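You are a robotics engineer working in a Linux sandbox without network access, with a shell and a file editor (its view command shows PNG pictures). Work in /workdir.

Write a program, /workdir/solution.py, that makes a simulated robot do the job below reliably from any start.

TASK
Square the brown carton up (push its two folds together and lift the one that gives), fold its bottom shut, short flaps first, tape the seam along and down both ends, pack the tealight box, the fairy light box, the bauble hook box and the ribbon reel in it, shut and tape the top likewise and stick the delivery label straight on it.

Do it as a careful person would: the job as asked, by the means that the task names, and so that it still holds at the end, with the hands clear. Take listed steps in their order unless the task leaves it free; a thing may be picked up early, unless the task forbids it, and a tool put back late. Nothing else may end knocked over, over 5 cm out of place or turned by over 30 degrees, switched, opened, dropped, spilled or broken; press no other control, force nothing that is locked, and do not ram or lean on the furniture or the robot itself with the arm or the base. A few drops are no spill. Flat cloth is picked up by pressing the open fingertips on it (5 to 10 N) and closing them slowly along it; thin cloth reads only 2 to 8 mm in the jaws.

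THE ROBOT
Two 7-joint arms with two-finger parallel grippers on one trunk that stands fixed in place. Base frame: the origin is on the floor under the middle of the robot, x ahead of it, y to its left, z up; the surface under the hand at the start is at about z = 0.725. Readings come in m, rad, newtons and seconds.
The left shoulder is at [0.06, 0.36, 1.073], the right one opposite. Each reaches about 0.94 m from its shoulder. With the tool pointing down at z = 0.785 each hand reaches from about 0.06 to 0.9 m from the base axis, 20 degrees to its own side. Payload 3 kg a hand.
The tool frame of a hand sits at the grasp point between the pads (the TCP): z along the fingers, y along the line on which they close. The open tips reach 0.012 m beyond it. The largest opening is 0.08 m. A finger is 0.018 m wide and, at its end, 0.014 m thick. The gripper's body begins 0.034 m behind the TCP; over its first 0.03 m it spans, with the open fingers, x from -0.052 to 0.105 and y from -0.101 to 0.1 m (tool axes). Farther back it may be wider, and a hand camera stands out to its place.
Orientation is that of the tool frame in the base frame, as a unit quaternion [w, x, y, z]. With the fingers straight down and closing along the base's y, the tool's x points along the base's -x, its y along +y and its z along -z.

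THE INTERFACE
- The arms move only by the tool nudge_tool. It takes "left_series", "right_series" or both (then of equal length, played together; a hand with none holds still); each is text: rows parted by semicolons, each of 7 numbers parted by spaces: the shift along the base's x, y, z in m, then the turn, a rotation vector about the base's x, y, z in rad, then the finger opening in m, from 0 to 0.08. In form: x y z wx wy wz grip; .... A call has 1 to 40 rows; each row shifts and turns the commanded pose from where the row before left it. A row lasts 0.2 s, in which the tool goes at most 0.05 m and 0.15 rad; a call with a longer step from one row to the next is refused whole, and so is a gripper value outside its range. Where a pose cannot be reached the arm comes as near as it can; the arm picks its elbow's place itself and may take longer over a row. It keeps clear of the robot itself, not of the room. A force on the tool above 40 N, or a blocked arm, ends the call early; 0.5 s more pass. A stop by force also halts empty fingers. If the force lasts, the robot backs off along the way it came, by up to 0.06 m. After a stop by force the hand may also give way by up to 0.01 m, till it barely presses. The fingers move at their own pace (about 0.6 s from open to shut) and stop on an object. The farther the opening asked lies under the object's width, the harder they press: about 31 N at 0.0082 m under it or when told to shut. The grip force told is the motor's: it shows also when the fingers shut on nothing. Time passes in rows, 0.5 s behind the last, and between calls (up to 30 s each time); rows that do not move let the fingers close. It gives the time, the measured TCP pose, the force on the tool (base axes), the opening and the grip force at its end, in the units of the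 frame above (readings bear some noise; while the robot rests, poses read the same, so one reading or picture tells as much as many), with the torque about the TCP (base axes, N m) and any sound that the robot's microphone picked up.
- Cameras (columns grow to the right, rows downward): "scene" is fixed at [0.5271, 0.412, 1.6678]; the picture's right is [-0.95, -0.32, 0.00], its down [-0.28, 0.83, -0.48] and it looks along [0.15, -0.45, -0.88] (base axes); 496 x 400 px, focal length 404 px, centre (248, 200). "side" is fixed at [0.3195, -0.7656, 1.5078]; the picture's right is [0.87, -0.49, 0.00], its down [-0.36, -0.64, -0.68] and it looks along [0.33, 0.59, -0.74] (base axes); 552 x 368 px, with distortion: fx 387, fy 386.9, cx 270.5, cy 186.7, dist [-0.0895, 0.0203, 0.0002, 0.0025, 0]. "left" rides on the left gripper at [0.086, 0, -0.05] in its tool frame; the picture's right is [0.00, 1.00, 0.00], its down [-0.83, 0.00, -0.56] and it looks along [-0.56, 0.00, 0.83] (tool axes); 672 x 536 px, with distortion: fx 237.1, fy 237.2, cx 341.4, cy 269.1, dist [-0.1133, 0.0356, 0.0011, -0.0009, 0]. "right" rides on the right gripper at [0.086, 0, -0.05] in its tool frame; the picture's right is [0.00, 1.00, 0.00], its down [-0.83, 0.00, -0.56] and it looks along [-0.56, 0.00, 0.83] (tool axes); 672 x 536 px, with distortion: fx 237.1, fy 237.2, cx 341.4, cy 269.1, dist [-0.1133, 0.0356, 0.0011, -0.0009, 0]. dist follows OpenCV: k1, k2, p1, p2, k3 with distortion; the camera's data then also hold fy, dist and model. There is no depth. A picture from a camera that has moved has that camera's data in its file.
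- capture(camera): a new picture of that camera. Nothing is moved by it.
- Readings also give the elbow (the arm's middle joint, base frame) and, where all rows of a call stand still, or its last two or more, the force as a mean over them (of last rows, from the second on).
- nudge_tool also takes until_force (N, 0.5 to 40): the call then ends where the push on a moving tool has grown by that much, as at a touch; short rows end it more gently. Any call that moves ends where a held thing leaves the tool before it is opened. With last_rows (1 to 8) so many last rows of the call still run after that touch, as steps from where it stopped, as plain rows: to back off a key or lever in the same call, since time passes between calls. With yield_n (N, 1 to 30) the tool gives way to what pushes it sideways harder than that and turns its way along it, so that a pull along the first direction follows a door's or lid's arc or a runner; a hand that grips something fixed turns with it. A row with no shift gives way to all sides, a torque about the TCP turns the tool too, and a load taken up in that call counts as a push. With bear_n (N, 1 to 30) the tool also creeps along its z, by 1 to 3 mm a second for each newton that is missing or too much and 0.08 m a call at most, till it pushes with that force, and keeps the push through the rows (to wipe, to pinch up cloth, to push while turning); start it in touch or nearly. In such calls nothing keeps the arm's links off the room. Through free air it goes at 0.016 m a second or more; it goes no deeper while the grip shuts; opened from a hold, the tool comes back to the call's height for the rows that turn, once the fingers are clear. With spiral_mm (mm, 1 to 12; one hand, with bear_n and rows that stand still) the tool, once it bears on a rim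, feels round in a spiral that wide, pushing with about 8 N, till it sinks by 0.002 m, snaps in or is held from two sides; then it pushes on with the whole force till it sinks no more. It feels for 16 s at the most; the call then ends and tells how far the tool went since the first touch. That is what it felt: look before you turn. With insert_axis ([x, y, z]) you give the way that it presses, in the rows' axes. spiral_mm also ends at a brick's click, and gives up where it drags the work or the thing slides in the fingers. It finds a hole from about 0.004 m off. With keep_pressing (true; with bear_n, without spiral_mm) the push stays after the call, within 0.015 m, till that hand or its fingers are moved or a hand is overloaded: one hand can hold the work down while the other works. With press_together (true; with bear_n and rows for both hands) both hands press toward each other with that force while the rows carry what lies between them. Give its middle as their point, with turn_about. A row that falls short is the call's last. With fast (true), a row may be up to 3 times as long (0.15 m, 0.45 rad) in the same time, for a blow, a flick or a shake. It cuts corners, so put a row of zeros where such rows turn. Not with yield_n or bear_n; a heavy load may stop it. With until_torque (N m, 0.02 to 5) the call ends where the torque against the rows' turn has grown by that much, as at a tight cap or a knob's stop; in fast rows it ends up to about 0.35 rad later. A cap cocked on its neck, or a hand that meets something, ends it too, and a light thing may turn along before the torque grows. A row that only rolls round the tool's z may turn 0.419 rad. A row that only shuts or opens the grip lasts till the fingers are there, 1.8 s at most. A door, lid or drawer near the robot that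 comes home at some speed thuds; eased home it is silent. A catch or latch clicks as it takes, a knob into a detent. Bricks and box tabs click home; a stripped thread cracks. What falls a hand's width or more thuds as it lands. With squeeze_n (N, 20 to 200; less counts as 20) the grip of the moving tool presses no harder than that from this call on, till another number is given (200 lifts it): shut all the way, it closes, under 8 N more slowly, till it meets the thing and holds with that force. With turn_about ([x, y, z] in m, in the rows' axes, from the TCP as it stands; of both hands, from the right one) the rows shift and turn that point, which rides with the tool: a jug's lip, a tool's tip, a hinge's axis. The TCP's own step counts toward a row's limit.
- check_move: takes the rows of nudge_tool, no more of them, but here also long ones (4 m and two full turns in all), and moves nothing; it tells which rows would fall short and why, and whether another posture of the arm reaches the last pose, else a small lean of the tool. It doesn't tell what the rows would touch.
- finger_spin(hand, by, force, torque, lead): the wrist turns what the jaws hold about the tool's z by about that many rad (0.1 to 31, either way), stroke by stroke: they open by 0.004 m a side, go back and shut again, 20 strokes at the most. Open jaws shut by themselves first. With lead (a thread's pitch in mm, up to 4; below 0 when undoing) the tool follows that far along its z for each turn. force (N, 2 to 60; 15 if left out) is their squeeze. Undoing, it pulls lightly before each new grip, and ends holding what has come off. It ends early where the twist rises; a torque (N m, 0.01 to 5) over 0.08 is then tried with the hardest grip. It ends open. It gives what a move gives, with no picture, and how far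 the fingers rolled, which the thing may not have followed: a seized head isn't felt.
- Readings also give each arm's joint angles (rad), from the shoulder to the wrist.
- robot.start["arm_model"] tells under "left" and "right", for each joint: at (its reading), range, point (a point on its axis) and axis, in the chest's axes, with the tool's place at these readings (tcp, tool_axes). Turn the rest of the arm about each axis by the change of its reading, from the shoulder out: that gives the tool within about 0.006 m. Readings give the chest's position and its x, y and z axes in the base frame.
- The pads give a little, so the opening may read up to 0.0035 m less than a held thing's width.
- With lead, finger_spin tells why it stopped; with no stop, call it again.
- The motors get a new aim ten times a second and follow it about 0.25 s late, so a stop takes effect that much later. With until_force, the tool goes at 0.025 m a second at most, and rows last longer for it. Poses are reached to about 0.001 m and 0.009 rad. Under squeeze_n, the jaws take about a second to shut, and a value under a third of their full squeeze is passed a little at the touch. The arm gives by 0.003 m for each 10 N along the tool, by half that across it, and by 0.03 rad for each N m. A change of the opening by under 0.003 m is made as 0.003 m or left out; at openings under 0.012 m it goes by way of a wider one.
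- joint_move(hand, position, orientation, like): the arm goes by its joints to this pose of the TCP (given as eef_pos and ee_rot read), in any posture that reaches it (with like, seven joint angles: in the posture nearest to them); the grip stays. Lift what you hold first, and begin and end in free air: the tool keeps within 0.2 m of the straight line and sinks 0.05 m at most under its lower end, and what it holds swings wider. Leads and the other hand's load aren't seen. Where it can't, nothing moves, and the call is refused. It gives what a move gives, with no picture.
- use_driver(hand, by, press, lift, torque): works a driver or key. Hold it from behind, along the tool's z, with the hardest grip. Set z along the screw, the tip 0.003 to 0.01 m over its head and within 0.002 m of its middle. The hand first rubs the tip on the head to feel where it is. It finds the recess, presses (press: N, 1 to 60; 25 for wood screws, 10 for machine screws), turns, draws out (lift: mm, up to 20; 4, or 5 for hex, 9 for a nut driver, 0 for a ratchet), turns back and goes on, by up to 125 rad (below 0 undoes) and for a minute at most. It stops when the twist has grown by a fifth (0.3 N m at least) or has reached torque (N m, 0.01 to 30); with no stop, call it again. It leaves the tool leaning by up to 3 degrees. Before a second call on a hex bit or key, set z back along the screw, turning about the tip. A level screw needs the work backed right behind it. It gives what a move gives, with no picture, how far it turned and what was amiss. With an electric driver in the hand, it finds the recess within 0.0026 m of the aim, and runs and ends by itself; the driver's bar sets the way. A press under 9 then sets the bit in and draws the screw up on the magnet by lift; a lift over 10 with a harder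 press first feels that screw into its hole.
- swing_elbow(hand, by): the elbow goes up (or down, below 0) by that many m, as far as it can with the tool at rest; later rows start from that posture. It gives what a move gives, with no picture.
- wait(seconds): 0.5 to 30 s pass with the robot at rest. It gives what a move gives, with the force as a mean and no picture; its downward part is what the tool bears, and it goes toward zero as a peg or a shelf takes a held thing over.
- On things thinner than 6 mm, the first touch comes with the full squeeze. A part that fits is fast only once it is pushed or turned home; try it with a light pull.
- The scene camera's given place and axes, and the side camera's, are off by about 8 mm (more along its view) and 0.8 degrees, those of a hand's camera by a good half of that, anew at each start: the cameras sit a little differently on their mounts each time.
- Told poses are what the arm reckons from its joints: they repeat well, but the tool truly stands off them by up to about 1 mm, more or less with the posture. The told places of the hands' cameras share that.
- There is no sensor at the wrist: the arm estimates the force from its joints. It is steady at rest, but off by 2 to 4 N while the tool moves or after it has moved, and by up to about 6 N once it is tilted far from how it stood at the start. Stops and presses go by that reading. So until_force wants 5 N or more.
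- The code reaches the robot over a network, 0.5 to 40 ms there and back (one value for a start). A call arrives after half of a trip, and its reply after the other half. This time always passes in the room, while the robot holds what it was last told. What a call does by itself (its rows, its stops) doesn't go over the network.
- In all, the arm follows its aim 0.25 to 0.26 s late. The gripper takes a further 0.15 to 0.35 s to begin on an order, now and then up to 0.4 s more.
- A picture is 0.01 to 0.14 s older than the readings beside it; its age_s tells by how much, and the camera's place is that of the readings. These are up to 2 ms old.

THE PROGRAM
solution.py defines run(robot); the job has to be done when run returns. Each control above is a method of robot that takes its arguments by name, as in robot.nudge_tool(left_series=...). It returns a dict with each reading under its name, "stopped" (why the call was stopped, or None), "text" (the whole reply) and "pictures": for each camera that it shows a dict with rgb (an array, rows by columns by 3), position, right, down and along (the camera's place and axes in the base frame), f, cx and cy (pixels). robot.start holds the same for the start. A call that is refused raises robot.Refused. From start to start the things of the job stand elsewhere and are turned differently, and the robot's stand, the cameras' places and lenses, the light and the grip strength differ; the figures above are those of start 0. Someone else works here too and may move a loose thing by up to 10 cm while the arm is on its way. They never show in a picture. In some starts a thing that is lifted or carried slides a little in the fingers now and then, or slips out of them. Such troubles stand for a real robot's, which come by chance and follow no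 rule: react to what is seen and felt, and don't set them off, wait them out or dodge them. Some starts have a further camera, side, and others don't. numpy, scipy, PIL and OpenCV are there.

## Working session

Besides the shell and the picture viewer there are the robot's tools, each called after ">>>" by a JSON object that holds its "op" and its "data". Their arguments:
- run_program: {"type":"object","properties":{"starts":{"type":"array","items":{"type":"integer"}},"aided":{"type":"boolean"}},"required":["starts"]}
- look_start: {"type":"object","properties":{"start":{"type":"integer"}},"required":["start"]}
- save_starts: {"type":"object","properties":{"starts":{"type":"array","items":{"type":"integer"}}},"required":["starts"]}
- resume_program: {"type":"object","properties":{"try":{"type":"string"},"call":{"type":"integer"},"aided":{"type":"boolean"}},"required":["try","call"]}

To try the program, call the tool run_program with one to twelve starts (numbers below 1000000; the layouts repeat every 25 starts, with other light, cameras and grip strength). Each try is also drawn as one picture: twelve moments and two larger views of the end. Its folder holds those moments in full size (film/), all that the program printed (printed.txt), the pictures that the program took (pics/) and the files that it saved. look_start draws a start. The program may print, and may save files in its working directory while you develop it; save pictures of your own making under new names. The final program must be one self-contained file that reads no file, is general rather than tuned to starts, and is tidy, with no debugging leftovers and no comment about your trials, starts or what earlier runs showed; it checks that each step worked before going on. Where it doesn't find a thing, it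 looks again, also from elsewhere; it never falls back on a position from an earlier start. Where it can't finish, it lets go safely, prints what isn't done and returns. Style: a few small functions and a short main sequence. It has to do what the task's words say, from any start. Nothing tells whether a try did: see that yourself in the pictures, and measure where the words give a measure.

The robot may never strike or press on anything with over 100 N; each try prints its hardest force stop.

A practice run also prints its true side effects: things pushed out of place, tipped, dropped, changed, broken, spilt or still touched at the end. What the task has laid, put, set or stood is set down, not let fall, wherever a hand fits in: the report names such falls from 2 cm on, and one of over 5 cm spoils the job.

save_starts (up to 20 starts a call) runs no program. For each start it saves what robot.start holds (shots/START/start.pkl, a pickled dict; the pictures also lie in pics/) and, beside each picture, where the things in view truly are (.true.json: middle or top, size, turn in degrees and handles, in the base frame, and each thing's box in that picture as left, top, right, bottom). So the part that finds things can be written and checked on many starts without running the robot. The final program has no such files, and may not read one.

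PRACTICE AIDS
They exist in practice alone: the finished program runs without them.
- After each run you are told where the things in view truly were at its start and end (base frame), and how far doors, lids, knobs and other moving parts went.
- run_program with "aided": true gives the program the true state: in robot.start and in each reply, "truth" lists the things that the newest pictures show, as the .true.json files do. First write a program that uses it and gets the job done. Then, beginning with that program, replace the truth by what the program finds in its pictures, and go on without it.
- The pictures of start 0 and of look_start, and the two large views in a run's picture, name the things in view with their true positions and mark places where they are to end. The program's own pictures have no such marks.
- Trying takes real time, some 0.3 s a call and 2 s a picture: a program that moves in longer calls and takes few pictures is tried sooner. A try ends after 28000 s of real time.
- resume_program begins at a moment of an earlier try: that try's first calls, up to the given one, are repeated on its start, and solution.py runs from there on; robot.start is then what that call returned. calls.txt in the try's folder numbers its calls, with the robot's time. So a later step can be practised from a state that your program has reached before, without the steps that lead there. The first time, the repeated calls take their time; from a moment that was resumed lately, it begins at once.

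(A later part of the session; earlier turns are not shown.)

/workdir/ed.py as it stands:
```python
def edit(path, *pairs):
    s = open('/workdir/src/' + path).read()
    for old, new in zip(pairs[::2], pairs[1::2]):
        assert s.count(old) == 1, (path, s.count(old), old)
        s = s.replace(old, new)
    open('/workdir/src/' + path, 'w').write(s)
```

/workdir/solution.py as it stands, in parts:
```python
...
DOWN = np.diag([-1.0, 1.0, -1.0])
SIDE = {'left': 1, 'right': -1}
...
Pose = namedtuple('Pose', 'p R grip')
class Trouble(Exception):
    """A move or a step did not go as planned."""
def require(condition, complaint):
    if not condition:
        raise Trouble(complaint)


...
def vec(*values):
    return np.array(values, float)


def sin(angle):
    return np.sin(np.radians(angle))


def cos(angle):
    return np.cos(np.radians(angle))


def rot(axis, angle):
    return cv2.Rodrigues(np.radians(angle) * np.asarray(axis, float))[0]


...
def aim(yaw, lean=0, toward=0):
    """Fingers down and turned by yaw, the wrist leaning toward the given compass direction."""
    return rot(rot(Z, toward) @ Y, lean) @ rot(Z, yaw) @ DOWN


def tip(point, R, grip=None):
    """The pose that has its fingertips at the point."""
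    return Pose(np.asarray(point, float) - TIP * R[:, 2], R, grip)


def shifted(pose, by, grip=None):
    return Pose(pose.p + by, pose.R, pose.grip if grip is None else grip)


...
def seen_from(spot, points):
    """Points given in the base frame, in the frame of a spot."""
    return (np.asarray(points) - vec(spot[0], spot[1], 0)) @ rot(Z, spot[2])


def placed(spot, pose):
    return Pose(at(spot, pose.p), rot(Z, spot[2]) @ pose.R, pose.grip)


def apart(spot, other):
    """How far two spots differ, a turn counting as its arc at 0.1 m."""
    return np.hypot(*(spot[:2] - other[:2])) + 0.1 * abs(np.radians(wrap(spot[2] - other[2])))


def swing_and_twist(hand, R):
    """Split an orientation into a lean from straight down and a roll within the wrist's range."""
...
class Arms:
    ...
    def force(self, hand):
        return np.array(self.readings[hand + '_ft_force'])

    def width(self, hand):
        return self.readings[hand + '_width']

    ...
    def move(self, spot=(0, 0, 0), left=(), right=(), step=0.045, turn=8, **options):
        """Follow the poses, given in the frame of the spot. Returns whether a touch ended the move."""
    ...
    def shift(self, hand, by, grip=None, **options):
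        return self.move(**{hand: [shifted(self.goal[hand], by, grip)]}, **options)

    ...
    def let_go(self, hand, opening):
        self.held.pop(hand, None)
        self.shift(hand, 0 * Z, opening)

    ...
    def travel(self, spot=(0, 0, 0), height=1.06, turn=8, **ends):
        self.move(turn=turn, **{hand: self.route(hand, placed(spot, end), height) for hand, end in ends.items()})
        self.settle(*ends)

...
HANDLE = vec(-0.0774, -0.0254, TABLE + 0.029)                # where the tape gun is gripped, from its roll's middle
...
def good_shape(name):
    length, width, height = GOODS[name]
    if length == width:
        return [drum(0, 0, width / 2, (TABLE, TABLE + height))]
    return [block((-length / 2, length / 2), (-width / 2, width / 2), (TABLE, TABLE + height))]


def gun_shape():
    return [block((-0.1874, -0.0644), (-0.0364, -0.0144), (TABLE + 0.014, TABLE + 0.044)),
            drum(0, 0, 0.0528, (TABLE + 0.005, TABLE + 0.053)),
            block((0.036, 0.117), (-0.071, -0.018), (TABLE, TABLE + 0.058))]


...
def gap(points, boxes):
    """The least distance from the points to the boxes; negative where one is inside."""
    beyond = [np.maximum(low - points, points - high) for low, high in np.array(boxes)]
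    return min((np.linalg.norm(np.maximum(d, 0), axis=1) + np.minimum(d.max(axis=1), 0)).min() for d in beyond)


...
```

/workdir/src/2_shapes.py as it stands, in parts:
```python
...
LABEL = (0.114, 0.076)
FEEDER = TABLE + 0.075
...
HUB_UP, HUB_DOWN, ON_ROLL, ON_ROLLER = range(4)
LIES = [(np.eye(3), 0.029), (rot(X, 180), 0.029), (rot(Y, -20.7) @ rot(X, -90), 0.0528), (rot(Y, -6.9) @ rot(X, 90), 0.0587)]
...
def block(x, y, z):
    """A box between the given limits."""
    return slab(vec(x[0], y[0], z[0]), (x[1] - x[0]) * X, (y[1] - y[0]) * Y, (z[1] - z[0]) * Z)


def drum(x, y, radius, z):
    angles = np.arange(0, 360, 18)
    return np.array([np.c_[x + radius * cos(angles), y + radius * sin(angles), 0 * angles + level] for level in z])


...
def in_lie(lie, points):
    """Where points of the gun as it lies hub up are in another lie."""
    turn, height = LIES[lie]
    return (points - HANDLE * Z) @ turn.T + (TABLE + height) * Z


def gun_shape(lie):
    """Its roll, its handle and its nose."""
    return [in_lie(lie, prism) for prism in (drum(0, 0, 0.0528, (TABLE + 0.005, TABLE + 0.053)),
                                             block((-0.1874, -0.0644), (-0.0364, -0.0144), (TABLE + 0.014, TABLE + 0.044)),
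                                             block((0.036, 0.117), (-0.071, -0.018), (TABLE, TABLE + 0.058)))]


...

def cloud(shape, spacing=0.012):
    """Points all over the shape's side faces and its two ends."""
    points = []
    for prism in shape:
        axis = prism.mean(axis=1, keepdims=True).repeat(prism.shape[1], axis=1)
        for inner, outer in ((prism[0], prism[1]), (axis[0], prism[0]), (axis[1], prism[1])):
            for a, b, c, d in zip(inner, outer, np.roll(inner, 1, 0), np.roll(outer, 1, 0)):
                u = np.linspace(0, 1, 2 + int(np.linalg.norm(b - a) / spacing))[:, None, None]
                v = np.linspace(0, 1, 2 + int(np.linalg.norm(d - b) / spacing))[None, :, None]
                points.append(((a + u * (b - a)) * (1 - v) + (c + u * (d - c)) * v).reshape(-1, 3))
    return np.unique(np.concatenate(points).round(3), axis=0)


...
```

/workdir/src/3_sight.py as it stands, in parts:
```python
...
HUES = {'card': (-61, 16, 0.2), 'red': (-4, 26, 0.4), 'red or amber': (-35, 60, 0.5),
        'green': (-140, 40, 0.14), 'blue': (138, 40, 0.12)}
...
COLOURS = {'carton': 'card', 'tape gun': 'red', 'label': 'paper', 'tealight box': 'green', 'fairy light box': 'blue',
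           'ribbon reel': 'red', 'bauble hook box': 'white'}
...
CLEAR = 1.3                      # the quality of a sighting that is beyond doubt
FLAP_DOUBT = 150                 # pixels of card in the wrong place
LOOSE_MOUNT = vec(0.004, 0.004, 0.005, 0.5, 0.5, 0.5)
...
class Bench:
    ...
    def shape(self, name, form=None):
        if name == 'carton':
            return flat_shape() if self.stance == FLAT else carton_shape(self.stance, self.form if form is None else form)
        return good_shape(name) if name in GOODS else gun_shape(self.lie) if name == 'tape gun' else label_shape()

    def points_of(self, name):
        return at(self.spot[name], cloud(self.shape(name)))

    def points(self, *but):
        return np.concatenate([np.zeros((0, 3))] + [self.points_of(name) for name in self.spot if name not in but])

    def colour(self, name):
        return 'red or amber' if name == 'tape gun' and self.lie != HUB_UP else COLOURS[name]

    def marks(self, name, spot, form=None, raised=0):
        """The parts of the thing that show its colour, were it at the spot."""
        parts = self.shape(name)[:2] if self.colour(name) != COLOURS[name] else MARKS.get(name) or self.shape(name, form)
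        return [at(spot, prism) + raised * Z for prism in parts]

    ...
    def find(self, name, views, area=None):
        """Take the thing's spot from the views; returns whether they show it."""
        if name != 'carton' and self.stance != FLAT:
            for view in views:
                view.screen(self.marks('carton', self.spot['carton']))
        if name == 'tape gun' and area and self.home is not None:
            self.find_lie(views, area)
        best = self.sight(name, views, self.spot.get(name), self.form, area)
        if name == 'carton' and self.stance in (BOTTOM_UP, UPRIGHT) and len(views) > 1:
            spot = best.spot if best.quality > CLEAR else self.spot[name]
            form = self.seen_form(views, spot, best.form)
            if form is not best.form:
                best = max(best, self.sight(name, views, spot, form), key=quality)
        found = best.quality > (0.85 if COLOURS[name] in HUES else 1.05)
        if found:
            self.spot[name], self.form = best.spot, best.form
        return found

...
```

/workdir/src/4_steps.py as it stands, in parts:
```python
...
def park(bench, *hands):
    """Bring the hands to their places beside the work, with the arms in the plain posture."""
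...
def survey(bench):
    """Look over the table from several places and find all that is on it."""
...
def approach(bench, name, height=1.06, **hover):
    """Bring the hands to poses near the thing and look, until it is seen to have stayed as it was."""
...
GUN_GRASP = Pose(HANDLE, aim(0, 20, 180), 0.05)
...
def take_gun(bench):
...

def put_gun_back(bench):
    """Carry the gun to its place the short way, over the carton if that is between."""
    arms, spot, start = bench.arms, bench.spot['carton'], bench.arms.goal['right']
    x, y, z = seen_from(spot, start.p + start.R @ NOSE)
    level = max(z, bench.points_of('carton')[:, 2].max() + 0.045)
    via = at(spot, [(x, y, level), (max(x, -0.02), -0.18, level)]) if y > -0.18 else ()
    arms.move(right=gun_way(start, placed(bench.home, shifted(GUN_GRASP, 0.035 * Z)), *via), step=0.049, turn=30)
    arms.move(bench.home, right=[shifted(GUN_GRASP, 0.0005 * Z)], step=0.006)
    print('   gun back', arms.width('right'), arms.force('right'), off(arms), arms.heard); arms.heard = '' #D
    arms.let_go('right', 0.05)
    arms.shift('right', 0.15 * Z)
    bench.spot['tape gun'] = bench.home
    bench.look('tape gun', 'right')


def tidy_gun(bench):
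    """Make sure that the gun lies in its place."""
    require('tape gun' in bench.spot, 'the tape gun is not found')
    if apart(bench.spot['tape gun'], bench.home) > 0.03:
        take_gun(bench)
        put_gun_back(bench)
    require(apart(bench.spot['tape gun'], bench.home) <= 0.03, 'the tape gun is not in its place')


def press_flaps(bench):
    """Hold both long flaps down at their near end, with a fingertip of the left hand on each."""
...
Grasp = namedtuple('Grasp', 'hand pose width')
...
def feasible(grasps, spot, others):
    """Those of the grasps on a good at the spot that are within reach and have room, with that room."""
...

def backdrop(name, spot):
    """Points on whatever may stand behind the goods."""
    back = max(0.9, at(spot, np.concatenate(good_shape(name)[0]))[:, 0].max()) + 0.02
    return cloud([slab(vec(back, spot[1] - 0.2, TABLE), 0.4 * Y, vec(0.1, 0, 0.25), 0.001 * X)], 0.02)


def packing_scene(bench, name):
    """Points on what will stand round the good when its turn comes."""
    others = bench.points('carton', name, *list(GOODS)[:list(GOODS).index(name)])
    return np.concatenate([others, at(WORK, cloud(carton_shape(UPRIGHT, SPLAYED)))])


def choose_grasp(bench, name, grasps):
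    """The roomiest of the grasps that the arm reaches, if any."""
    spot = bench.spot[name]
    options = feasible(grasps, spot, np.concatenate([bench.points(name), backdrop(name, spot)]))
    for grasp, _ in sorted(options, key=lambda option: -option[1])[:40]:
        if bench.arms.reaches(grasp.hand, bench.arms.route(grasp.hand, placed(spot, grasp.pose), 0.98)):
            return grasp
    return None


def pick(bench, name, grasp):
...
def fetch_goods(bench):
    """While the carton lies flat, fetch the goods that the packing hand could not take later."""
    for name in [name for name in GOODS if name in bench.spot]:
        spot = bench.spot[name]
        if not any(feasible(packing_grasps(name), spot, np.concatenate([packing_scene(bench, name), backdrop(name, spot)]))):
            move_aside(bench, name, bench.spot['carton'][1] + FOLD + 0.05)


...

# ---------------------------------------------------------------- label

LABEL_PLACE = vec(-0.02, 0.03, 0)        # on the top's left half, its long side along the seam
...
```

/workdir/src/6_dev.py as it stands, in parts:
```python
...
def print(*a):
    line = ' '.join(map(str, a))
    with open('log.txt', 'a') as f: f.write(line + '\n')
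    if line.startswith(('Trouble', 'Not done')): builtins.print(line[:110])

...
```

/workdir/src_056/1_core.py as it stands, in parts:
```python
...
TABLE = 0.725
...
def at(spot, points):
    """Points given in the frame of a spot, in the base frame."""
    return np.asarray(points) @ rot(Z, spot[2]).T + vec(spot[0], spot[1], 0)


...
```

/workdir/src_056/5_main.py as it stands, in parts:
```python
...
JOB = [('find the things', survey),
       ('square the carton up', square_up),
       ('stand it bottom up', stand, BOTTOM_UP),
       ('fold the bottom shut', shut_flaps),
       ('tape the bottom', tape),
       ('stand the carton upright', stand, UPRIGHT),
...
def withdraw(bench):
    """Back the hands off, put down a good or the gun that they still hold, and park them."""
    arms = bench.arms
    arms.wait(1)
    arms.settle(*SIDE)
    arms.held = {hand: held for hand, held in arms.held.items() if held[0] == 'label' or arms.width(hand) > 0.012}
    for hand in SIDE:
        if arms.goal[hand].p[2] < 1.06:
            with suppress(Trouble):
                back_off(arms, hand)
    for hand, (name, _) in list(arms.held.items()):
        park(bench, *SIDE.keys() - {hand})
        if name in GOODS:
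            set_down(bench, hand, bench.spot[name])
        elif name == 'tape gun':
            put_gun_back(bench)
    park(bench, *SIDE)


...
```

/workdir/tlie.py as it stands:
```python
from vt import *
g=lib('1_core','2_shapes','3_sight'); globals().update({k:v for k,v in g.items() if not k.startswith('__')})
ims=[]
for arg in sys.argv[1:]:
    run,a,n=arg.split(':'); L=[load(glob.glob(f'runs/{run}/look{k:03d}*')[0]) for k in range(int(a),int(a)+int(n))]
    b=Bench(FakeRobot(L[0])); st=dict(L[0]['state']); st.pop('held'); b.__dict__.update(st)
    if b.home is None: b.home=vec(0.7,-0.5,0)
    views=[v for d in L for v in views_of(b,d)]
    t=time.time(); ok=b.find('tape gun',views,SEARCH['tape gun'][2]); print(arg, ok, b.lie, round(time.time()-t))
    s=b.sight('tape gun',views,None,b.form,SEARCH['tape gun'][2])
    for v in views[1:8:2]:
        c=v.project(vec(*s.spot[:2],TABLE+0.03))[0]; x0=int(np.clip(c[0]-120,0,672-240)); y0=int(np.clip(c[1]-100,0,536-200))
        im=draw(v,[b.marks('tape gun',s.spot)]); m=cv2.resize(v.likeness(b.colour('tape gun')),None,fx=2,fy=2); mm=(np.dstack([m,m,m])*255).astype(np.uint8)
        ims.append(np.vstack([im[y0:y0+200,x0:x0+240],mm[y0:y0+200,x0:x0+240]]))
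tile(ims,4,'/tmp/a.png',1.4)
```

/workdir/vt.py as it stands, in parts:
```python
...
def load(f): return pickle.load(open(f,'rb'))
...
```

View /tmp/a.png

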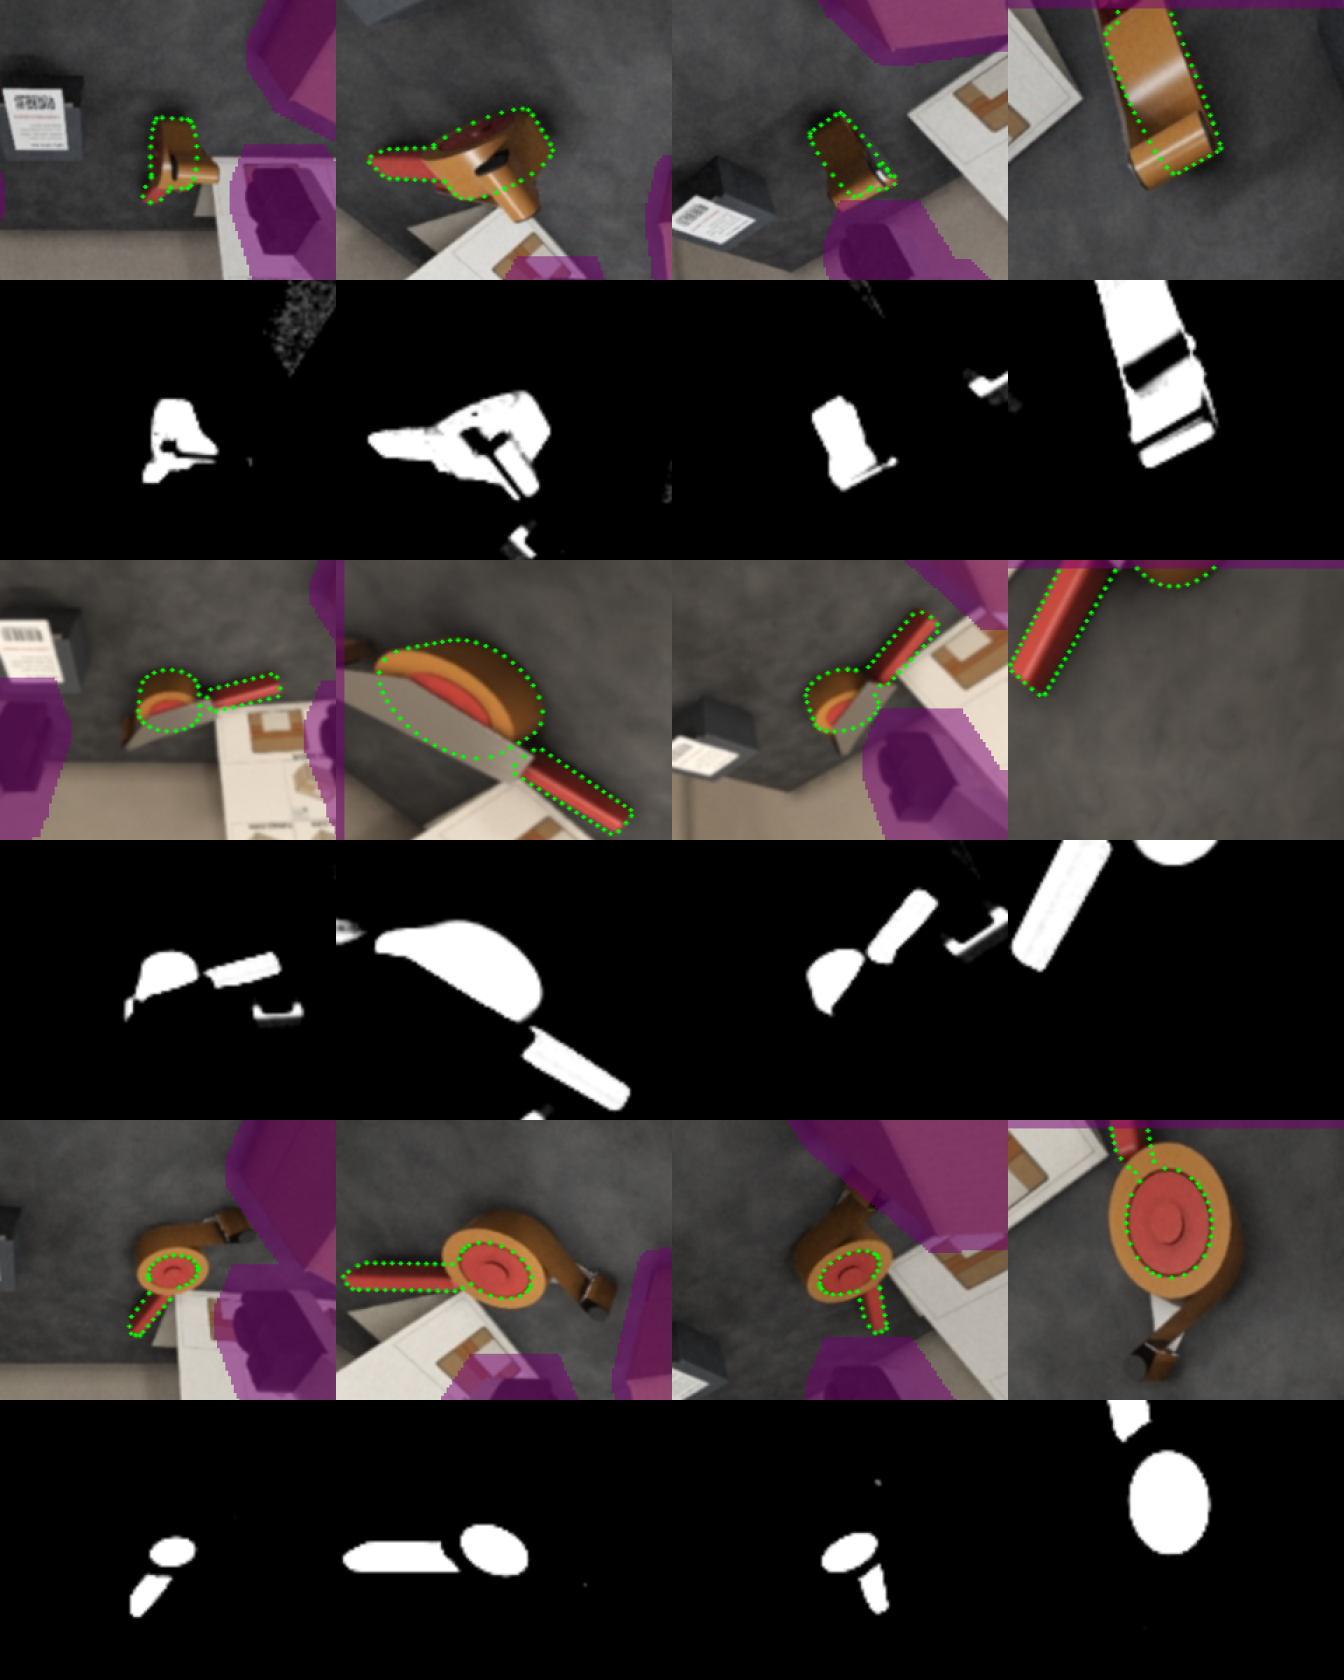

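```bash
cd /workdir && python3 - <<'E'
import json,glob,numpy as np
for s in range(25):
    T={}
    for f in glob.glob(f'shots/{s}/pics/*.true.json')+glob.glob(f'shots/{s}/*.true.json'):
        d=json.load(open(f)); d=d if isinstance(d,list) else d.get('things',d)
        for t in d: T[t['name']]=t
    if s==0: print(list(T)); print([ {k:v for k,v in t.items() if k!='box'} for n,t in T.items() if 'leaf' in n or 'feed' in n])
    print(s,[(n[:8],np.round(t.get('centre',t.get('top')),2).tolist(),round(t.get('yaw',0))) for n,t in T.items() if 'leaf' in n or 'feed' in n or 'label' in n or 'gun' in n])
E
cat runs/056_start124/log.txt | grep '==' ; ls runs/056_start124 | grep -v look; cat dry.py
```

```text
['brown carton', 'tealight box', 'brown carton inside', 'fairy light box', 'bauble hook box', 'ribbon reel', 'delivery label', 'brown carton back bottom flap', 'brown carton right bottom flap', 'brown carton back wall', 'brown carton left bottom flap', 'brown carton left wall', 'brown carton front bottom flap', 'brown carton back top flap', 'brown carton left top flap', 'red tape gun']
[]
0 [('delivery', [0.72, -0.57, 0.8], -86), ('red tape', [0.84, -0.39, 0.75], -12)]
1 [('delivery', [0.74, -0.63, 0.8], -107)]
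2 [('delivery', [0.76, -0.64, 0.8], -84)]
3 [('delivery', [0.8, -0.55, 0.8], -90), ('red tape', [0.72, -0.38, 0.75], 5)]
4 [('delivery', [0.88, -0.64, 0.8], -104), ('red tape', [0.72, -0.48, 0.75], -4)]
5 [('delivery', [0.72, -0.61, 0.8], -83), ('red tape', [0.77, -0.41, 0.75], 10)]
6 [('delivery', [0.84, -0.66, 0.8], -124), ('red tape', [0.74, -0.48, 0.75], 3)]
7 [('delivery', [0.88, -0.6, 0.8], -90)]
8 [('delivery', [0.7, -0.69, 0.8], -108)]
9 [('delivery', [0.8, -0.64, 0.8], -90), ('red tape', [0.72, -0.48, 0.75], 5)]
10 [('delivery', [0.8, -0.64, 0.8], -90), ('red tape', [0.72, -0.48, 0.75], 5)]
11 [('delivery', [0.8, -0.6, 0.8], -90)]
12 [('delivery', [0.75, -0.59, 0.8], -97), ('red tape', [0.73, -0.41, 0.75], 9)]
13 [('delivery', [0.88, -0.6, 0.8], -108), ('red tape', [0.76, -0.44, 0.75], 3)]
14 [('delivery', [0.91, -0.59, 0.8], -87)]
15 [('delivery', [0.8, -0.62, 0.8], -117)]
16 [('delivery', [0.83, -0.66, 0.8], -69), ('red tape', [0.7, -0.45, 0.75], 2)]
17 [('delivery', [0.89, -0.62, 0.8], -105), ('red tape', [0.83, -0.43, 0.75], 2)]
18 [('delivery', [0.8, -0.64, 0.8], -90)]
19 [('delivery', [0.79, -0.7, 0.8], -71)]
20 [('delivery', [0.86, -0.66, 0.8], -94)]
21 [('delivery', [0.71, -0.71, 0.8], -71), ('red tape', [0.71, -0.48, 0.75], 26)]
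22 [('delivery', [0.8, -0.66, 0.8], -101), ('red tape', [0.76, -0.48, 0.75], 0)]
23 [('delivery', [0.73, -0.64, 0.8], -78)]
24 [('delivery', [0.82, -0.6, 0.8], -95), ('red tape', [0.84, -0.44, 0.75], 3)]
== 0 find the things call 0 t=0.0
== 1 square the carton up call 12 t=14.3
== 2 stand it bottom up call 87 t=172.9
== 3 fold the bottom shut call 99 t=200.3
== 4 tape the bottom call 134 t=286.1
calls.txt
film
film.png
log.txt
pics
printed.txt
solution.py
stage00.pkl
stage01.pkl
stage02.pkl
stage03.pkl
stage04.pkl
"""dry.py start... : plays solution.py kinematically with the true start layout"""
import sys, json, glob, pickle, os, numpy as np, importlib.util, traceback
from kin import *
sp=importlib.util.spec_from_file_location('sol','/workdir/solution.py'); m=importlib.util.module_from_spec(sp); sp.loader.exec_module(m)
m.off=lambda a:0
def segd(a,b,c,d):
    t=np.linspace(0,1,7)[:,None]; P=a+t*(b-a); Q=c+t*(d-c)
    return np.linalg.norm(P[:,None]-Q[None],axis=2).min()
HP=None
def hand_pts():
    global HP
    if HP is None: HP=m.cloud([m.block(*zip(lo,hi)) for lo,hi in m.HAND],0.02)
    return HP
def where():
    return '/'.join(f'{f.name}:{f.lineno}' for f in traceback.extract_stack() if f.filename.endswith('solution.py') and f.name not in('move','shift','stage','run','grip','travel','attempt'))
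GUNPTS=m.cloud(m.gun_shape(),0.008); LEAF=[.88,-.36]
class Fake:
    class Refused(Exception): pass
    def __init__(s,n):
        S=pickle.load(open(f'/workdir/shots/{n}/start.pkl','rb'))
        s.q={h:np.array(S[h+'_joint angles']) for h in ARM}; s.cmd={h:ARM[h].fk(s.q[h]) for h in ARM}; s.g={h:0.08 for h in ARM}; s.n=0; s.t=0; s.start=s.read(); s.bench=None; s.width=None
    def read(s,text=''):
        o={'stopped':None,'text':text,'truth':[], 'time':round(s.t)}
        for h in ARM:
            p,R=s.cmd[h]; x,y,z,w=Rot.from_matrix(R).as_quat()
            o.update({h+'_eef_pos':list(p),h+'_ee_rot':[w,x,y,z],h+'_ft_force':[0,8*m.SIDE[h],0],h+'_moment':[0,0,0],h+'_width':s.g[h],h+'_finger_force':0,h+'_joint angles':list(s.q[h])})
        return o
    def rows(s,k): return {h:[np.array(r.split(),float) for r in k[h+'_series'].split(';')] for h in ARM if h+'_series' in k}
    def nudge_tool(s,**k):
        s.n+=1; rows=s.rows(k); worst={}; near=(9,); low=(9,); hit=(9,); gh=(9,)
        n=len(next(iter(rows.values()))); s.t+=n*.2+.5
        assert n<=40
        b=s.bench; others={nm:m.at(sp,m.cloud(b.shape(nm),0.02)) for nm,sp in b.spot.items() if nm!='carton' and nm not in [x for x,_ in b.arms.held.values()]} if b else {}
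        for i in range(n):
            for h in rows:
                v=rows[h][i]; assert np.linalg.norm(v[:3])<=.05 and np.linalg.norm(v[3:6])<=.15,(v,where())
                p,R=s.cmd[h]; p=p+v[:3]*(0.4 if 'until_force' in k else 1); R=Rot.from_rotvec(v[3:6]).as_matrix()@R; s.cmd[h]=(p,R); s.g[h]=v[6]
                s.q[h],e=ARM[h].ik(p,R,s.q[h])
                if e>worst.get(h,(0.001,))[0]: worst[h]=(e,p.round(3),s.q[h].round(2))
            if b and b.arms.held.get('right',('',))[0]=='tape gun' and 'right' in rows:
                g=b.arms.held['right'][1]; p,R=s.cmd['right']; G=(GUNPTS-g.p)@g.R@R.T+p; H=hand_pts()@R.T+p; top=m.rim(b)+.002
                C=[((-.1135,-.0785,0),(.1135,.0785,top))]; F=[((-.04,-.05,0),(.07,.05,.8))]
                far=np.linalg.norm((p+R@m.NOSE-m.at(b.spot['carton'],0*X))[:2])>0.16 or abs(m.seen_from(b.spot['carton'],p+R@m.NOSE)[1])>.005
                A=np.r_[G,H]; lf=A[A[:,1]>LEAF[1]]
                c=[(G[:,2].min()-.725 if p[2]>.79 else 9,'table'),(H[:,2].min()-.725,'handtable'),(m.gap(m.seen_from(b.spot['carton'],G),C) if far else 9,'carton'),(m.gap(m.seen_from(b.spot['carton'],H),C),'handcarton'),
                   (m.gap(m.seen_from(b.spot['label'],A),F),'feeder'),(((LEAF[0]-lf[:,0])*.92+(lf[:,2]-.725)*.38).min() if len(lf) else 9,'leaflet'),(m.gap((G-s.cmd['left'][0])@s.cmd['left'][1],m.HAND),'left')]
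                gh=min(gh,min((round(float(d),3),nm,i,n) for d,nm in c))
            if i%3==0 or i==n-1:
                J={h:ARM[h].fk(s.q[h],True)[2] for h in ARM}
                W={h:hand_pts()@s.cmd[h][1].T+s.cmd[h][0] for h in ARM}
                d=m.gap((W['left']-s.cmd['right'][0])@s.cmd['right'][1],m.HAND)
                L={h:[J[h][3],J[h][5],J[h][6],s.cmd[h][0]-0.13*s.cmd[h][1][:,2]] for h in ARM}
                d2=min(segd(a,b_,c,e_) for a,b_ in zip(L['left'],L['left'][1:]) for c,e_ in zip(L['right'],L['right'][1:]))-0.13
                near=min(near,tuple(round(float(v),3) for v in (min(d,d2),d,d2)))
                for h in rows:
                    low=min(low,(round(W[h][:,2].min()-.725,3),h))
                    for nm,P in others.items(): hit=min(hit,(round(m.gap((P-s.cmd[h][0])@s.cmd[h][1],m.HAND),3),h,nm))
        if gh[0]<0.012 and gh[:3]!=(0.002,'left',2): print('!! gun',gh,where())
        for h,w in worst.items(): print(f'!! {where()} {h} short {w[0]:.3f} at',*w[1:])
        if near[0]<0.03: print('!! arms near',near,where())
        if low[0]<0.012: print('!! low',low,where())
        if hit[0]<0.008 and not(hit[2]=='tape gun' and ('take_gun' in where() or 'put_gun' in where())): print('!! hit',hit,where())
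        return s.read()
    def check_move(s,**k):
        for h,rows in s.rows(k).items():
            p,R=s.cmd[h]; way=[]
            for v in rows: p=p+v[:3]; R=Rot.from_rotvec(v[3:6]).as_matrix()@R; way.append((p,R))
            q,w=follow(h,way,s.q[h].copy(),False)
            if w>0.001: return {'text':'short'}
        return {'text':'every row is in reach'}
    def joint_move(s,hand,position,orientation,like):
        s.cmd[hand]=(np.array(position),Rot.from_quat(orientation[1:]+orientation[:1]).as_matrix()); s.q[hand],e=ARM[hand].ik(*s.cmd[hand],np.array(like,float)); return s.read()
    def wait(s,seconds): s.t+=seconds; return s.read()
def layout(n):
    T={}
    for f in glob.glob(f'/workdir/shots/{n}/pics/*.true.json'):
        for t in json.load(open(f))['things']: T[t['name']]=t
    return T
GUNS={2:{'centre':[.86,-.48],'yaw':0},8:{'centre':[.83,-.5],'yaw':0},14:{'centre':[.85,-.45],'yaw':0},19:{'centre':[.87,-.49],'yaw':5},23:{'centre':[.81,-.45],'yaw':8},1:{'centre':[.758,-.41],'yaw':9},7:{'centre':[.769,-.429],'yaw':-4},18:{'centre':[.725,-.483],'yaw':5}}
os.makedirs('/tmp/fk',exist_ok=True); os.chdir('/tmp/fk')
W=[0]
class FV:
    def shows_tape(s,p,a): return np.ones(len(p),bool)
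def go(n,quiet):
    f=Fake(n); T=layout(n); V=m.vec
    def survey(b):
        f.bench=b
        c=T['brown carton']; yaw=c['yaw']+90
        b.spot['carton']=V(*(np.array(c['centre'])+m.rot(Z,yaw)@V(0,-.075,0))[:2],yaw)
        for nm in m.GOODS: b.spot[nm]=V(*T[nm]['centre'][:2],T[nm]['yaw'])
        g=T.get('red tape gun',{'centre':[.74,max(-.48,c['centre'][1]-.39)],'yaw':5}); g=GUNS.get(n%25,g); b.spot['tape gun']=V(*g['centre'][:2],g['yaw']); b.spot['tape gun'][:2]=m.at(b.spot['tape gun'],V(.0344,.0084,0))[:2]
        GJ=json.load(open('/workdir/guns.json')); b.spot['tape gun']=V(*GJ.get(str(n%25),b.spot['tape gun']))
        b.home=b.spot['tape gun']; LEAF[:]=(.88,-.33) if n%25 in(2,8) else (.93,-.4) if n%25 in (21,) else (.94,-.36)
        l=T['delivery label']; b.spot['label']=V(*l['centre'][:2],l['yaw']+90)
    def look(b,name,*h,**k): return b.spot[name]
    m.survey=survey; m.JOB[0]=('survey',survey); m.Bench.look=look; m.Bench.stays=lambda *a:True; m.Bench.view=lambda *a:FV()
    m.Bench.sight=lambda b,name,views,spot,form,area=None,raised=0: m.Sighting(2 if area else 0,spot,form)
    m.TRIES=1
    m.Arms.width=lambda a,h: 0.022 if a.held.get(h,('',))[0]=='tape gun' else W[0]
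    pk=m.pick0=getattr(m,'pick0',m.pick)
    def pick(b,name,g):
        W[0]=g.width; pk(b,name,g)
    m.pick=pick
    m.print=(lambda *a,**k: print(*a) if str(a[0]).startswith(('   bring','Trouble','Not','   slope','   roll'*(not quiet) or 'zz')) else None)
    if os.environ.get('TAPE'):
        def prep(b,st): b.stance=st; b.spot['carton']=m.WORK+V(*map(float,os.environ['TAPE'].split())); b.form=V(0,89,89,50,50); [b.spot.pop(k,0) for k in m.GOODS]; m.inspect_carton(b)
        m.JOB=[m.JOB[0],('p',prep,2),('t',m.tape),('p',prep,4),('t',m.tape)]
    try: m.run(f)
    except m.Trouble as e: print('TROUBLE',e)
    print('start',n,'done',f.n,'calls',round(f.t),'s')
if __name__=='__main__':
    for n in sys.argv[1:]: go(int(n),len(sys.argv)>2)
```

```bash
cd /workdir && python3 - <<'E'
from ed import edit
edit('2_shapes.py',
'''    """Its roll, its handle and its nose."""
    return [in_lie(lie, prism) for prism in (drum(0, 0, 0.0528, (TABLE + 0.005, TABLE + 0.053)),
                                             block((-0.1874, -0.0644), (-0.0364, -0.0144), (TABLE + 0.014, TABLE + 0.044)),
                                             block((0.036, 0.117), (-0.071, -0.018), (TABLE, TABLE + 0.058)))]
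''','''    """Its roll, its handle, its roller with the tape that runs there, and the rest of its nose."""
    tape = (TABLE + 0.005, TABLE + 0.053)
    parts = [drum(0, 0, 0.0528, tape), block((-0.1874, -0.0644), (-0.0364, -0.0144), (TABLE + 0.014, TABLE + 0.044)),
             np.array([[(-0.01, -0.052, z), (0.106, -0.072, z), (0.116, -0.06, z), (0.105, -0.048, z)] for z in tape]),
             block((0.05, 0.117), (-0.06, -0.018), (TABLE, TABLE + 0.058))]
    return [in_lie(lie, prism) for prism in parts]
''',
'''def cloud(''','''def feeder_shape():
    return [block((-LABEL[0] / 2, 0.075), (-0.053, 0.053), (TABLE, FEEDER))]


def cloud(''')
edit('3_sight.py',
"return at(self.spot[name], cloud(self.shape(name)))","return at(self.spot[name], cloud(feeder_shape() if name == 'label' else self.shape(name)))",
"self.shape(name)[:2] if","self.shape(name)[:3] if")
E
python3 tlie.py 056_start103:144:8 056_start134:76:8 2>&1 | tail -30
```

```text
   sight tape gun 8 0.31 [   0.9935   -0.3522 -193.9737] 
   sight tape gun 8 0.4 [  0.9068  -0.3423 -45.4339] 
   sight tape gun 8 1.03 [   0.8861   -0.3497 -185.731 ] 
   sight tape gun 8 0.56 [ 0.8849 -0.345  -5.5624] 
   sight tape gun 8 1.03 [   0.8861   -0.3497 -185.731 ] 
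056_start103:144:8 True 2 4
   sight tape gun 8 1.03 [   0.8861   -0.3497 -185.731 ] 
   sight tape gun 8 0.67 [  0.9633  -0.4523 -87.901 ] 
   sight tape gun 8 1.04 [  0.9584  -0.4561 -68.2367] 
   sight tape gun 8 0.51 [  0.9285  -0.4598 147.1323] 
   sight tape gun 8 0.34 [  0.9262  -0.4587 143.942 ] 
   sight tape gun 8 1.04 [  0.9584  -0.4561 -68.2367] 
056_start134:76:8 True 1 4
   sight tape gun 8 1.04 [  0.9584  -0.4561 -68.2367] 
```

View /tmp/a.png

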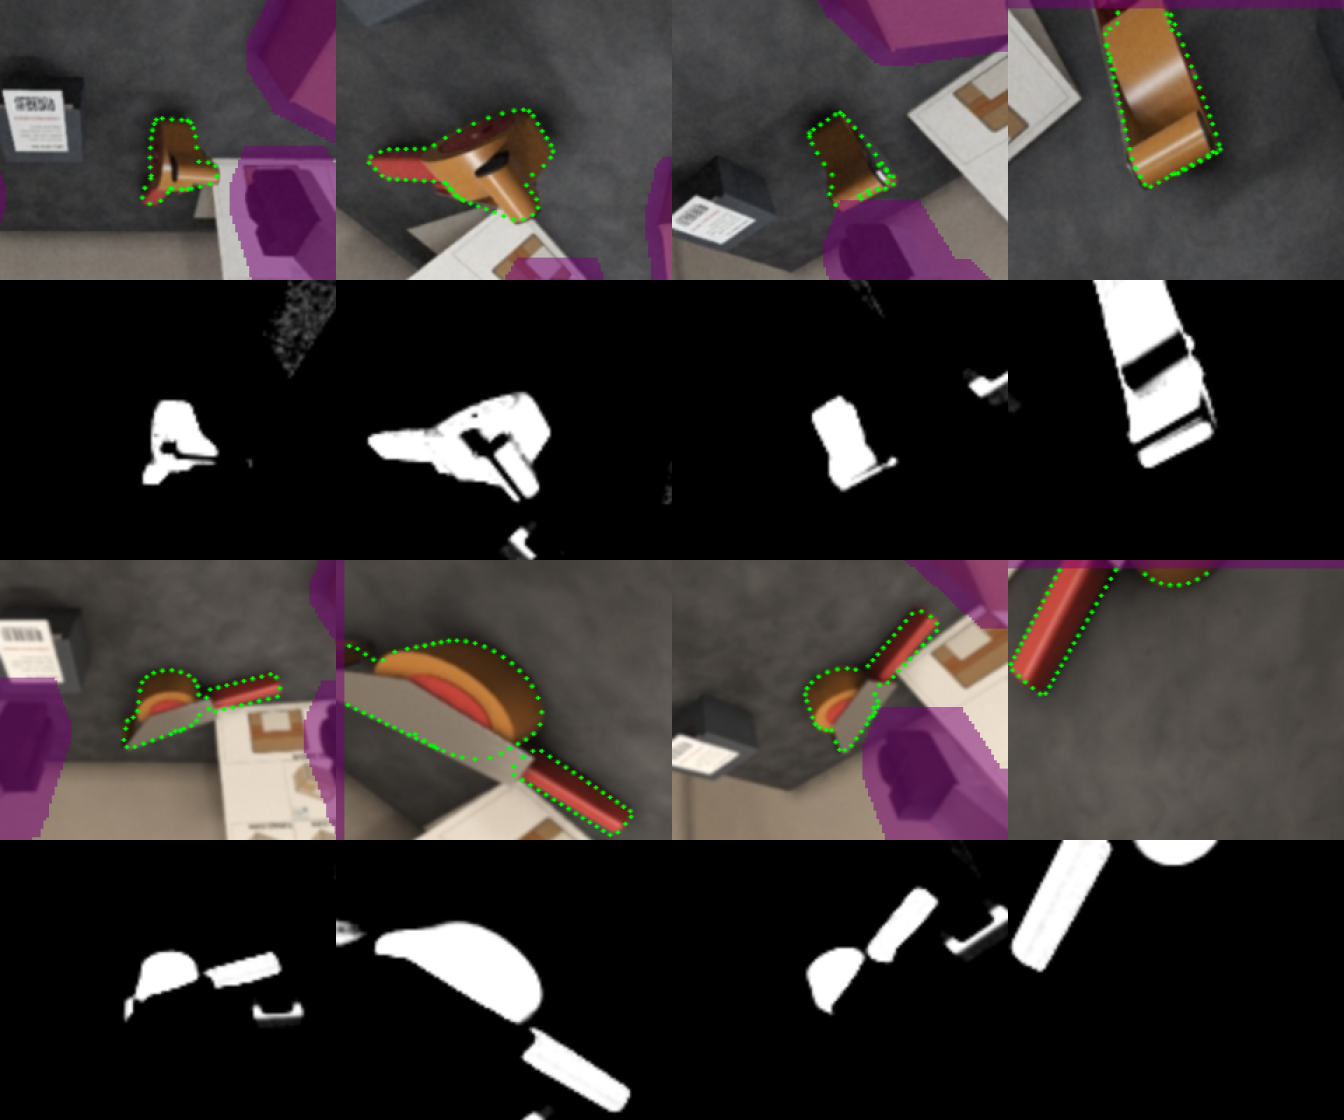

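```bash
cd /workdir && python3 - <<'E'
from ed import edit
edit('3_sight.py',
"found = best.quality > (0.85 if COLOURS[name] in HUES else 1.05)","found = best.quality > ENOUGH.get(self.colour(name), 0.85)",
"FLAP_DOUBT =","ENOUGH = {'white': 1.05, 'paper': 1.05, 'red or amber': 0.65}    # the least quality, where it differs from the usual\nFLAP_DOUBT =")
edit('4_steps.py',
'''def tidy_gun(bench):
    """Make sure that the gun lies in its place."""
    require('tape gun' in bench.spot, 'the tape gun is not found')
    if apart(bench.spot['tape gun'], bench.home) > 0.03:
        take_gun(bench)
        put_gun_back(bench)
    require(apart(bench.spot['tape gun'], bench.home) <= 0.03, 'the tape gun is not in its place')


''','',
'''def backdrop(name, spot):
    """Points on whatever may stand behind the goods."""
    back = max(0.9, at(spot, np.concatenate(good_shape(name)[0]))[:, 0].max()) + 0.02
''','''def backdrop(bench, name, spot):
    """Points on whatever may stand behind the thing."""
    back = max(0.9, at(spot, bench.shape(name)[0])[..., 0].max()) + 0.02
''',
'''def choose_grasp(bench, name, grasps):
    """The roomiest of the grasps that the arm reaches, if any."""
    spot = bench.spot[name]
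    options = feasible(grasps, spot, np.concatenate([bench.points(name), backdrop(name, spot)]))
''','''def choose_grasp(bench, name, grasps, *avoid):
    """The roomiest of the grasps that the arm reaches, if any."""
    spot = bench.spot[name]
    options = feasible(grasps, spot, np.concatenate([bench.points(name), backdrop(bench, name, spot), *avoid]))
''',
"packing_scene(bench, name), backdrop(name, spot)]","packing_scene(bench, name), backdrop(bench, name, spot)]",
'''# ---------------------------------------------------------------- label
''','''# ---------------------------------------------------------------- a fallen tape gun

TAIL = vec(-0.168, *HANDLE[1:])          # gripped here, the gun swings nose down
TAIL_TO_NOSE = 0.285
BAY = vec(0.75, -0.39, 0)                # free space beside the work place


def tail_grasps(lie):
    return [Grasp('right', Pose(in_lie(lie, TAIL), aim(turn, lean, 180), 0.05), 0.022)
            for turn, lean in ((0, 0), (0, 20), (180, 0), (180, 20), (180, 40))]


def roll_presses(lie):
    """A fingertip's pad on top of the roll: with the fingers shut and steep, or open and leaning far over."""
    top = gun_shape(lie)[0][..., 2].max() * Z
    off_middle, wide = (0.025, 0.05) if lie <= HUB_DOWN else (0, 0.08)
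    presses = []
    for (turn, lean, opening), toward in itertools.product(((0, 12, 0), (180, 12, 0), (90, 35, wide), (-90, 35, wide)), range(0, 360, 30)):
        R = aim(toward + turn, lean, toward)
        pad = R[:, 1] * np.sign(R[2, 1]) * opening / 2
        presses.append(Grasp('right', tip(top + off_middle * rot(Z, toward) @ X - pad, R, opening), 0))
    return presses


def drag_goal(bench):
    """Where to drag the roll: if it stands, so that it tips over onto the gun's plate, else to where the tail can be gripped."""
    here, others = bench.spot['tape gun'], bench.points('tape gun')
    if bench.lie > HUB_DOWN:
        return vec(*at(here, -0.08 * LIES[bench.lie][0] @ Z)[:2], here[2])
    boxes = [(prism.min(axis=(0, 1)), prism.max(axis=(0, 1))) for prism in bench.shape('tape gun')]

    def merit(spot):
        on_way = min(gap(seen_from(here + share * (spot - here), others), boxes) for share in (0.3, 0.6, 1))
        grasps = feasible(tail_grasps(bench.lie), spot, np.concatenate([others, backdrop(bench, 'tape gun', spot)]))
        return min(on_way, 0.02) + max([0] + [0.01 + room for _, room in grasps]) - 0.05 * apart(spot, BAY)

    return max((vec(x, y, here[2]) for x in np.arange(0.63, 0.85, 0.03) for y in np.arange(-0.51, -0.29, 0.03)), key=merit)


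def drag_gun(bench):
    arms = bench.arms
    handle_and_nose = at(bench.spot['tape gun'], cloud(bench.shape('tape gun')[1::2]))
    press = choose_grasp(bench, 'tape gun', roll_presses(bench.lie), handle_and_nose)
    require(press, 'the tape gun is out of reach')
    spot = approach(bench, 'tape gun', 0.98, right=shifted(press.pose, 0.1 * Z))
    way = (drag_goal(bench) - spot) * (1, 1, 0)
    print('   drag', bench.lie, spot, way, swing_and_twist('right', placed(spot, press.pose).R).round()) #D
    arms.move(spot, right=[shifted(press.pose, 0.015 * Z)], step=0.03)
    require(arms.shift('right', -0.025 * Z, until_force=7, step=0.004), 'the hand did not meet the tape gun')
    arms.shift('right', -0.004 * Z)
    arms.shift('right', way, step=0.008)
    print('   dragged', arms.force('right')) #D
    arms.shift('right', 0.15 * Z)


def lay_gun(bench):
    """Let the gun hang from its tail, turn it, and lay it down from its nose on, hub up."""
    arms = bench.arms
    turn = 0 if arms.held['right'][1].R[:, 1] @ LIES[bench.lie][0] @ Y > 0 else 180

    def raised(angle):
        arc = TAIL_TO_NOSE * vec(1.15 * (1 - cos(angle)), 0, sin(angle))
        return Pose(TAIL + arc, aim(turn, np.interp(angle, (0, 40), (15, 50)), 180), None)

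    arms.shift('right', (1.13 - arms.goal['right'].p[2]) * Z, step=0.015)
    arms.move(BAY, right=[Pose(vec(-0.03, TAIL[1], 1.13), aim(turn), None)], step=0.015, turn=5)
    print('   hanging', arms.width('right'), arms.force('right'), arms.readings['right_moment']) #D
    arms.move(BAY, right=[raised(angle) for angle in range(70, -1, -5)], step=0.012, turn=5, squeeze_n=200)
    print('   laid', arms.width('right'), arms.force('right'), arms.readings['right_moment'], arms.heard); arms.heard = '' #D
    arms.let_go('right', 0.05)
    arms.shift('right', 0.15 * Z)
    bench.lie, bench.spot['tape gun'] = HUB_UP, BAY


def tidy_gun(bench):
    """Make sure that the gun lies in its place, also after it has slipped from the hand."""
    for _ in range(8):
        require('tape gun' in bench.spot, 'the tape gun is not found')
        spot, hub_up = bench.spot['tape gun'], bench.lie == HUB_UP
        if hub_up and apart(spot, bench.home) < 0.03:
            return
        park(bench, *SIDE)
        if hub_up and min(apart(spot, bench.home), apart(spot, BAY)) < 0.08:
            take_gun(bench)
            put_gun_back(bench)
            continue
        grasp = bench.lie <= HUB_DOWN and spot[0] < 0.86 and choose_grasp(bench, 'tape gun', tail_grasps(bench.lie))
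        if grasp:
            pick(bench, 'tape gun', grasp)
            lay_gun(bench)
        else:
            drag_gun(bench)
        park(bench, 'right')
        survey(bench)
    raise Trouble('the tape gun is not in its place')


# ---------------------------------------------------------------- label
''')
edit('5_main.py',
'''    for hand, (name, _) in list(arms.held.items()):''','''    for hand, (name, grasp) in list(arms.held.items()):''',
'''            put_gun_back(bench)''','''            (put_gun_back if grasp is GUN_GRASP else lay_gun)(bench)''')
E
cat > dev/x_gun1.py <<'E'

def experiment(bench):
    global BAY
    arms = bench.arms; BAY = bench.home.copy()
    top = (TABLE + 0.053) * Z
    def overhead():
        return approach(bench, 'tape gun', 0.95, right=shifted(GUN_GRASP._replace(R=DOWN), 0.14 * Z))
    for name, turn, lean, opening, dx in (('A12', 180, 12, 0, 0.04), ('A35', 180, 35, 0, -0.04), ('B35', 90, 35, 0.05, -0.04), ('A12', 180, 12, 0, 0.04)):
        spot = overhead(); toward = 150
        R = aim(toward + turn, lean, toward); pad = R[:, 1] * np.sign(R[2, 1]) * opening / 2
        pose = tip(top + 0.025 * rot(Z, toward) @ X - pad, R, opening)
        arms.travel(spot, 0.9, right=shifted(pose, 0.015 * Z))
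        hit = arms.shift('right', -0.025 * Z, until_force=7, step=0.004); z = arms.goal['right'].p[2] - pose.p[2]
        arms.shift('right', -0.004 * Z); f = arms.force('right')
        arms.shift('right', dx * X, step=0.008); f2 = arms.force('right')
        arms.shift('right', 0.15 * Z)
        new = overhead()
        print('DRAG', name, hit, round(z, 4), f, f2, dx, (new - spot).round(3))
    BAY = bench.home.copy()
    # lay it hub down on purpose, then recover
    grasp = choose_grasp(bench, 'tape gun', tail_grasps(bench.lie)); pick(bench, 'tape gun', grasp)
    bench.lie = HUB_DOWN; BAY = BAY + (0, -0.03, 0); lay_gun(bench); BAY = bench.home.copy()
    park(bench, *SIDE); survey(bench); print('LIE', bench.lie, bench.spot.get('tape gun'))
    tidy_gun(bench)
    # stand it on edge
    take_gun(bench); arms.shift('right', 0.06 * Z)
    g = arms.goal['right']; sgn = 1 if round(bench.robot.start['left_eef_pos'][0] * 1e4) % 2 else -1
    arms.move(right=[Pose(g.p + 0.02 * Z, rot(X, 65 * sgn) @ g.R, None)], turn=4)
    arms.shift('right', -0.01 * Z); arms.let_go('right', 0.08); arms.shift('right', -0.06 * arms.goal['right'].R[:, 2]); arms.shift('right', 0.15 * Z)
    park(bench, *SIDE); survey(bench); print('LIE', sgn, bench.lie, bench.spot.get('tape gun'))
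    tidy_gun(bench)
JOB[1:] = [('experiment', experiment)]
TRIES = 1
E
./mk.sh dev - && cat dev/x_gun1.py >> solution.py && python3 -m py_compile solution.py
```

```text
1716 solution.py
```

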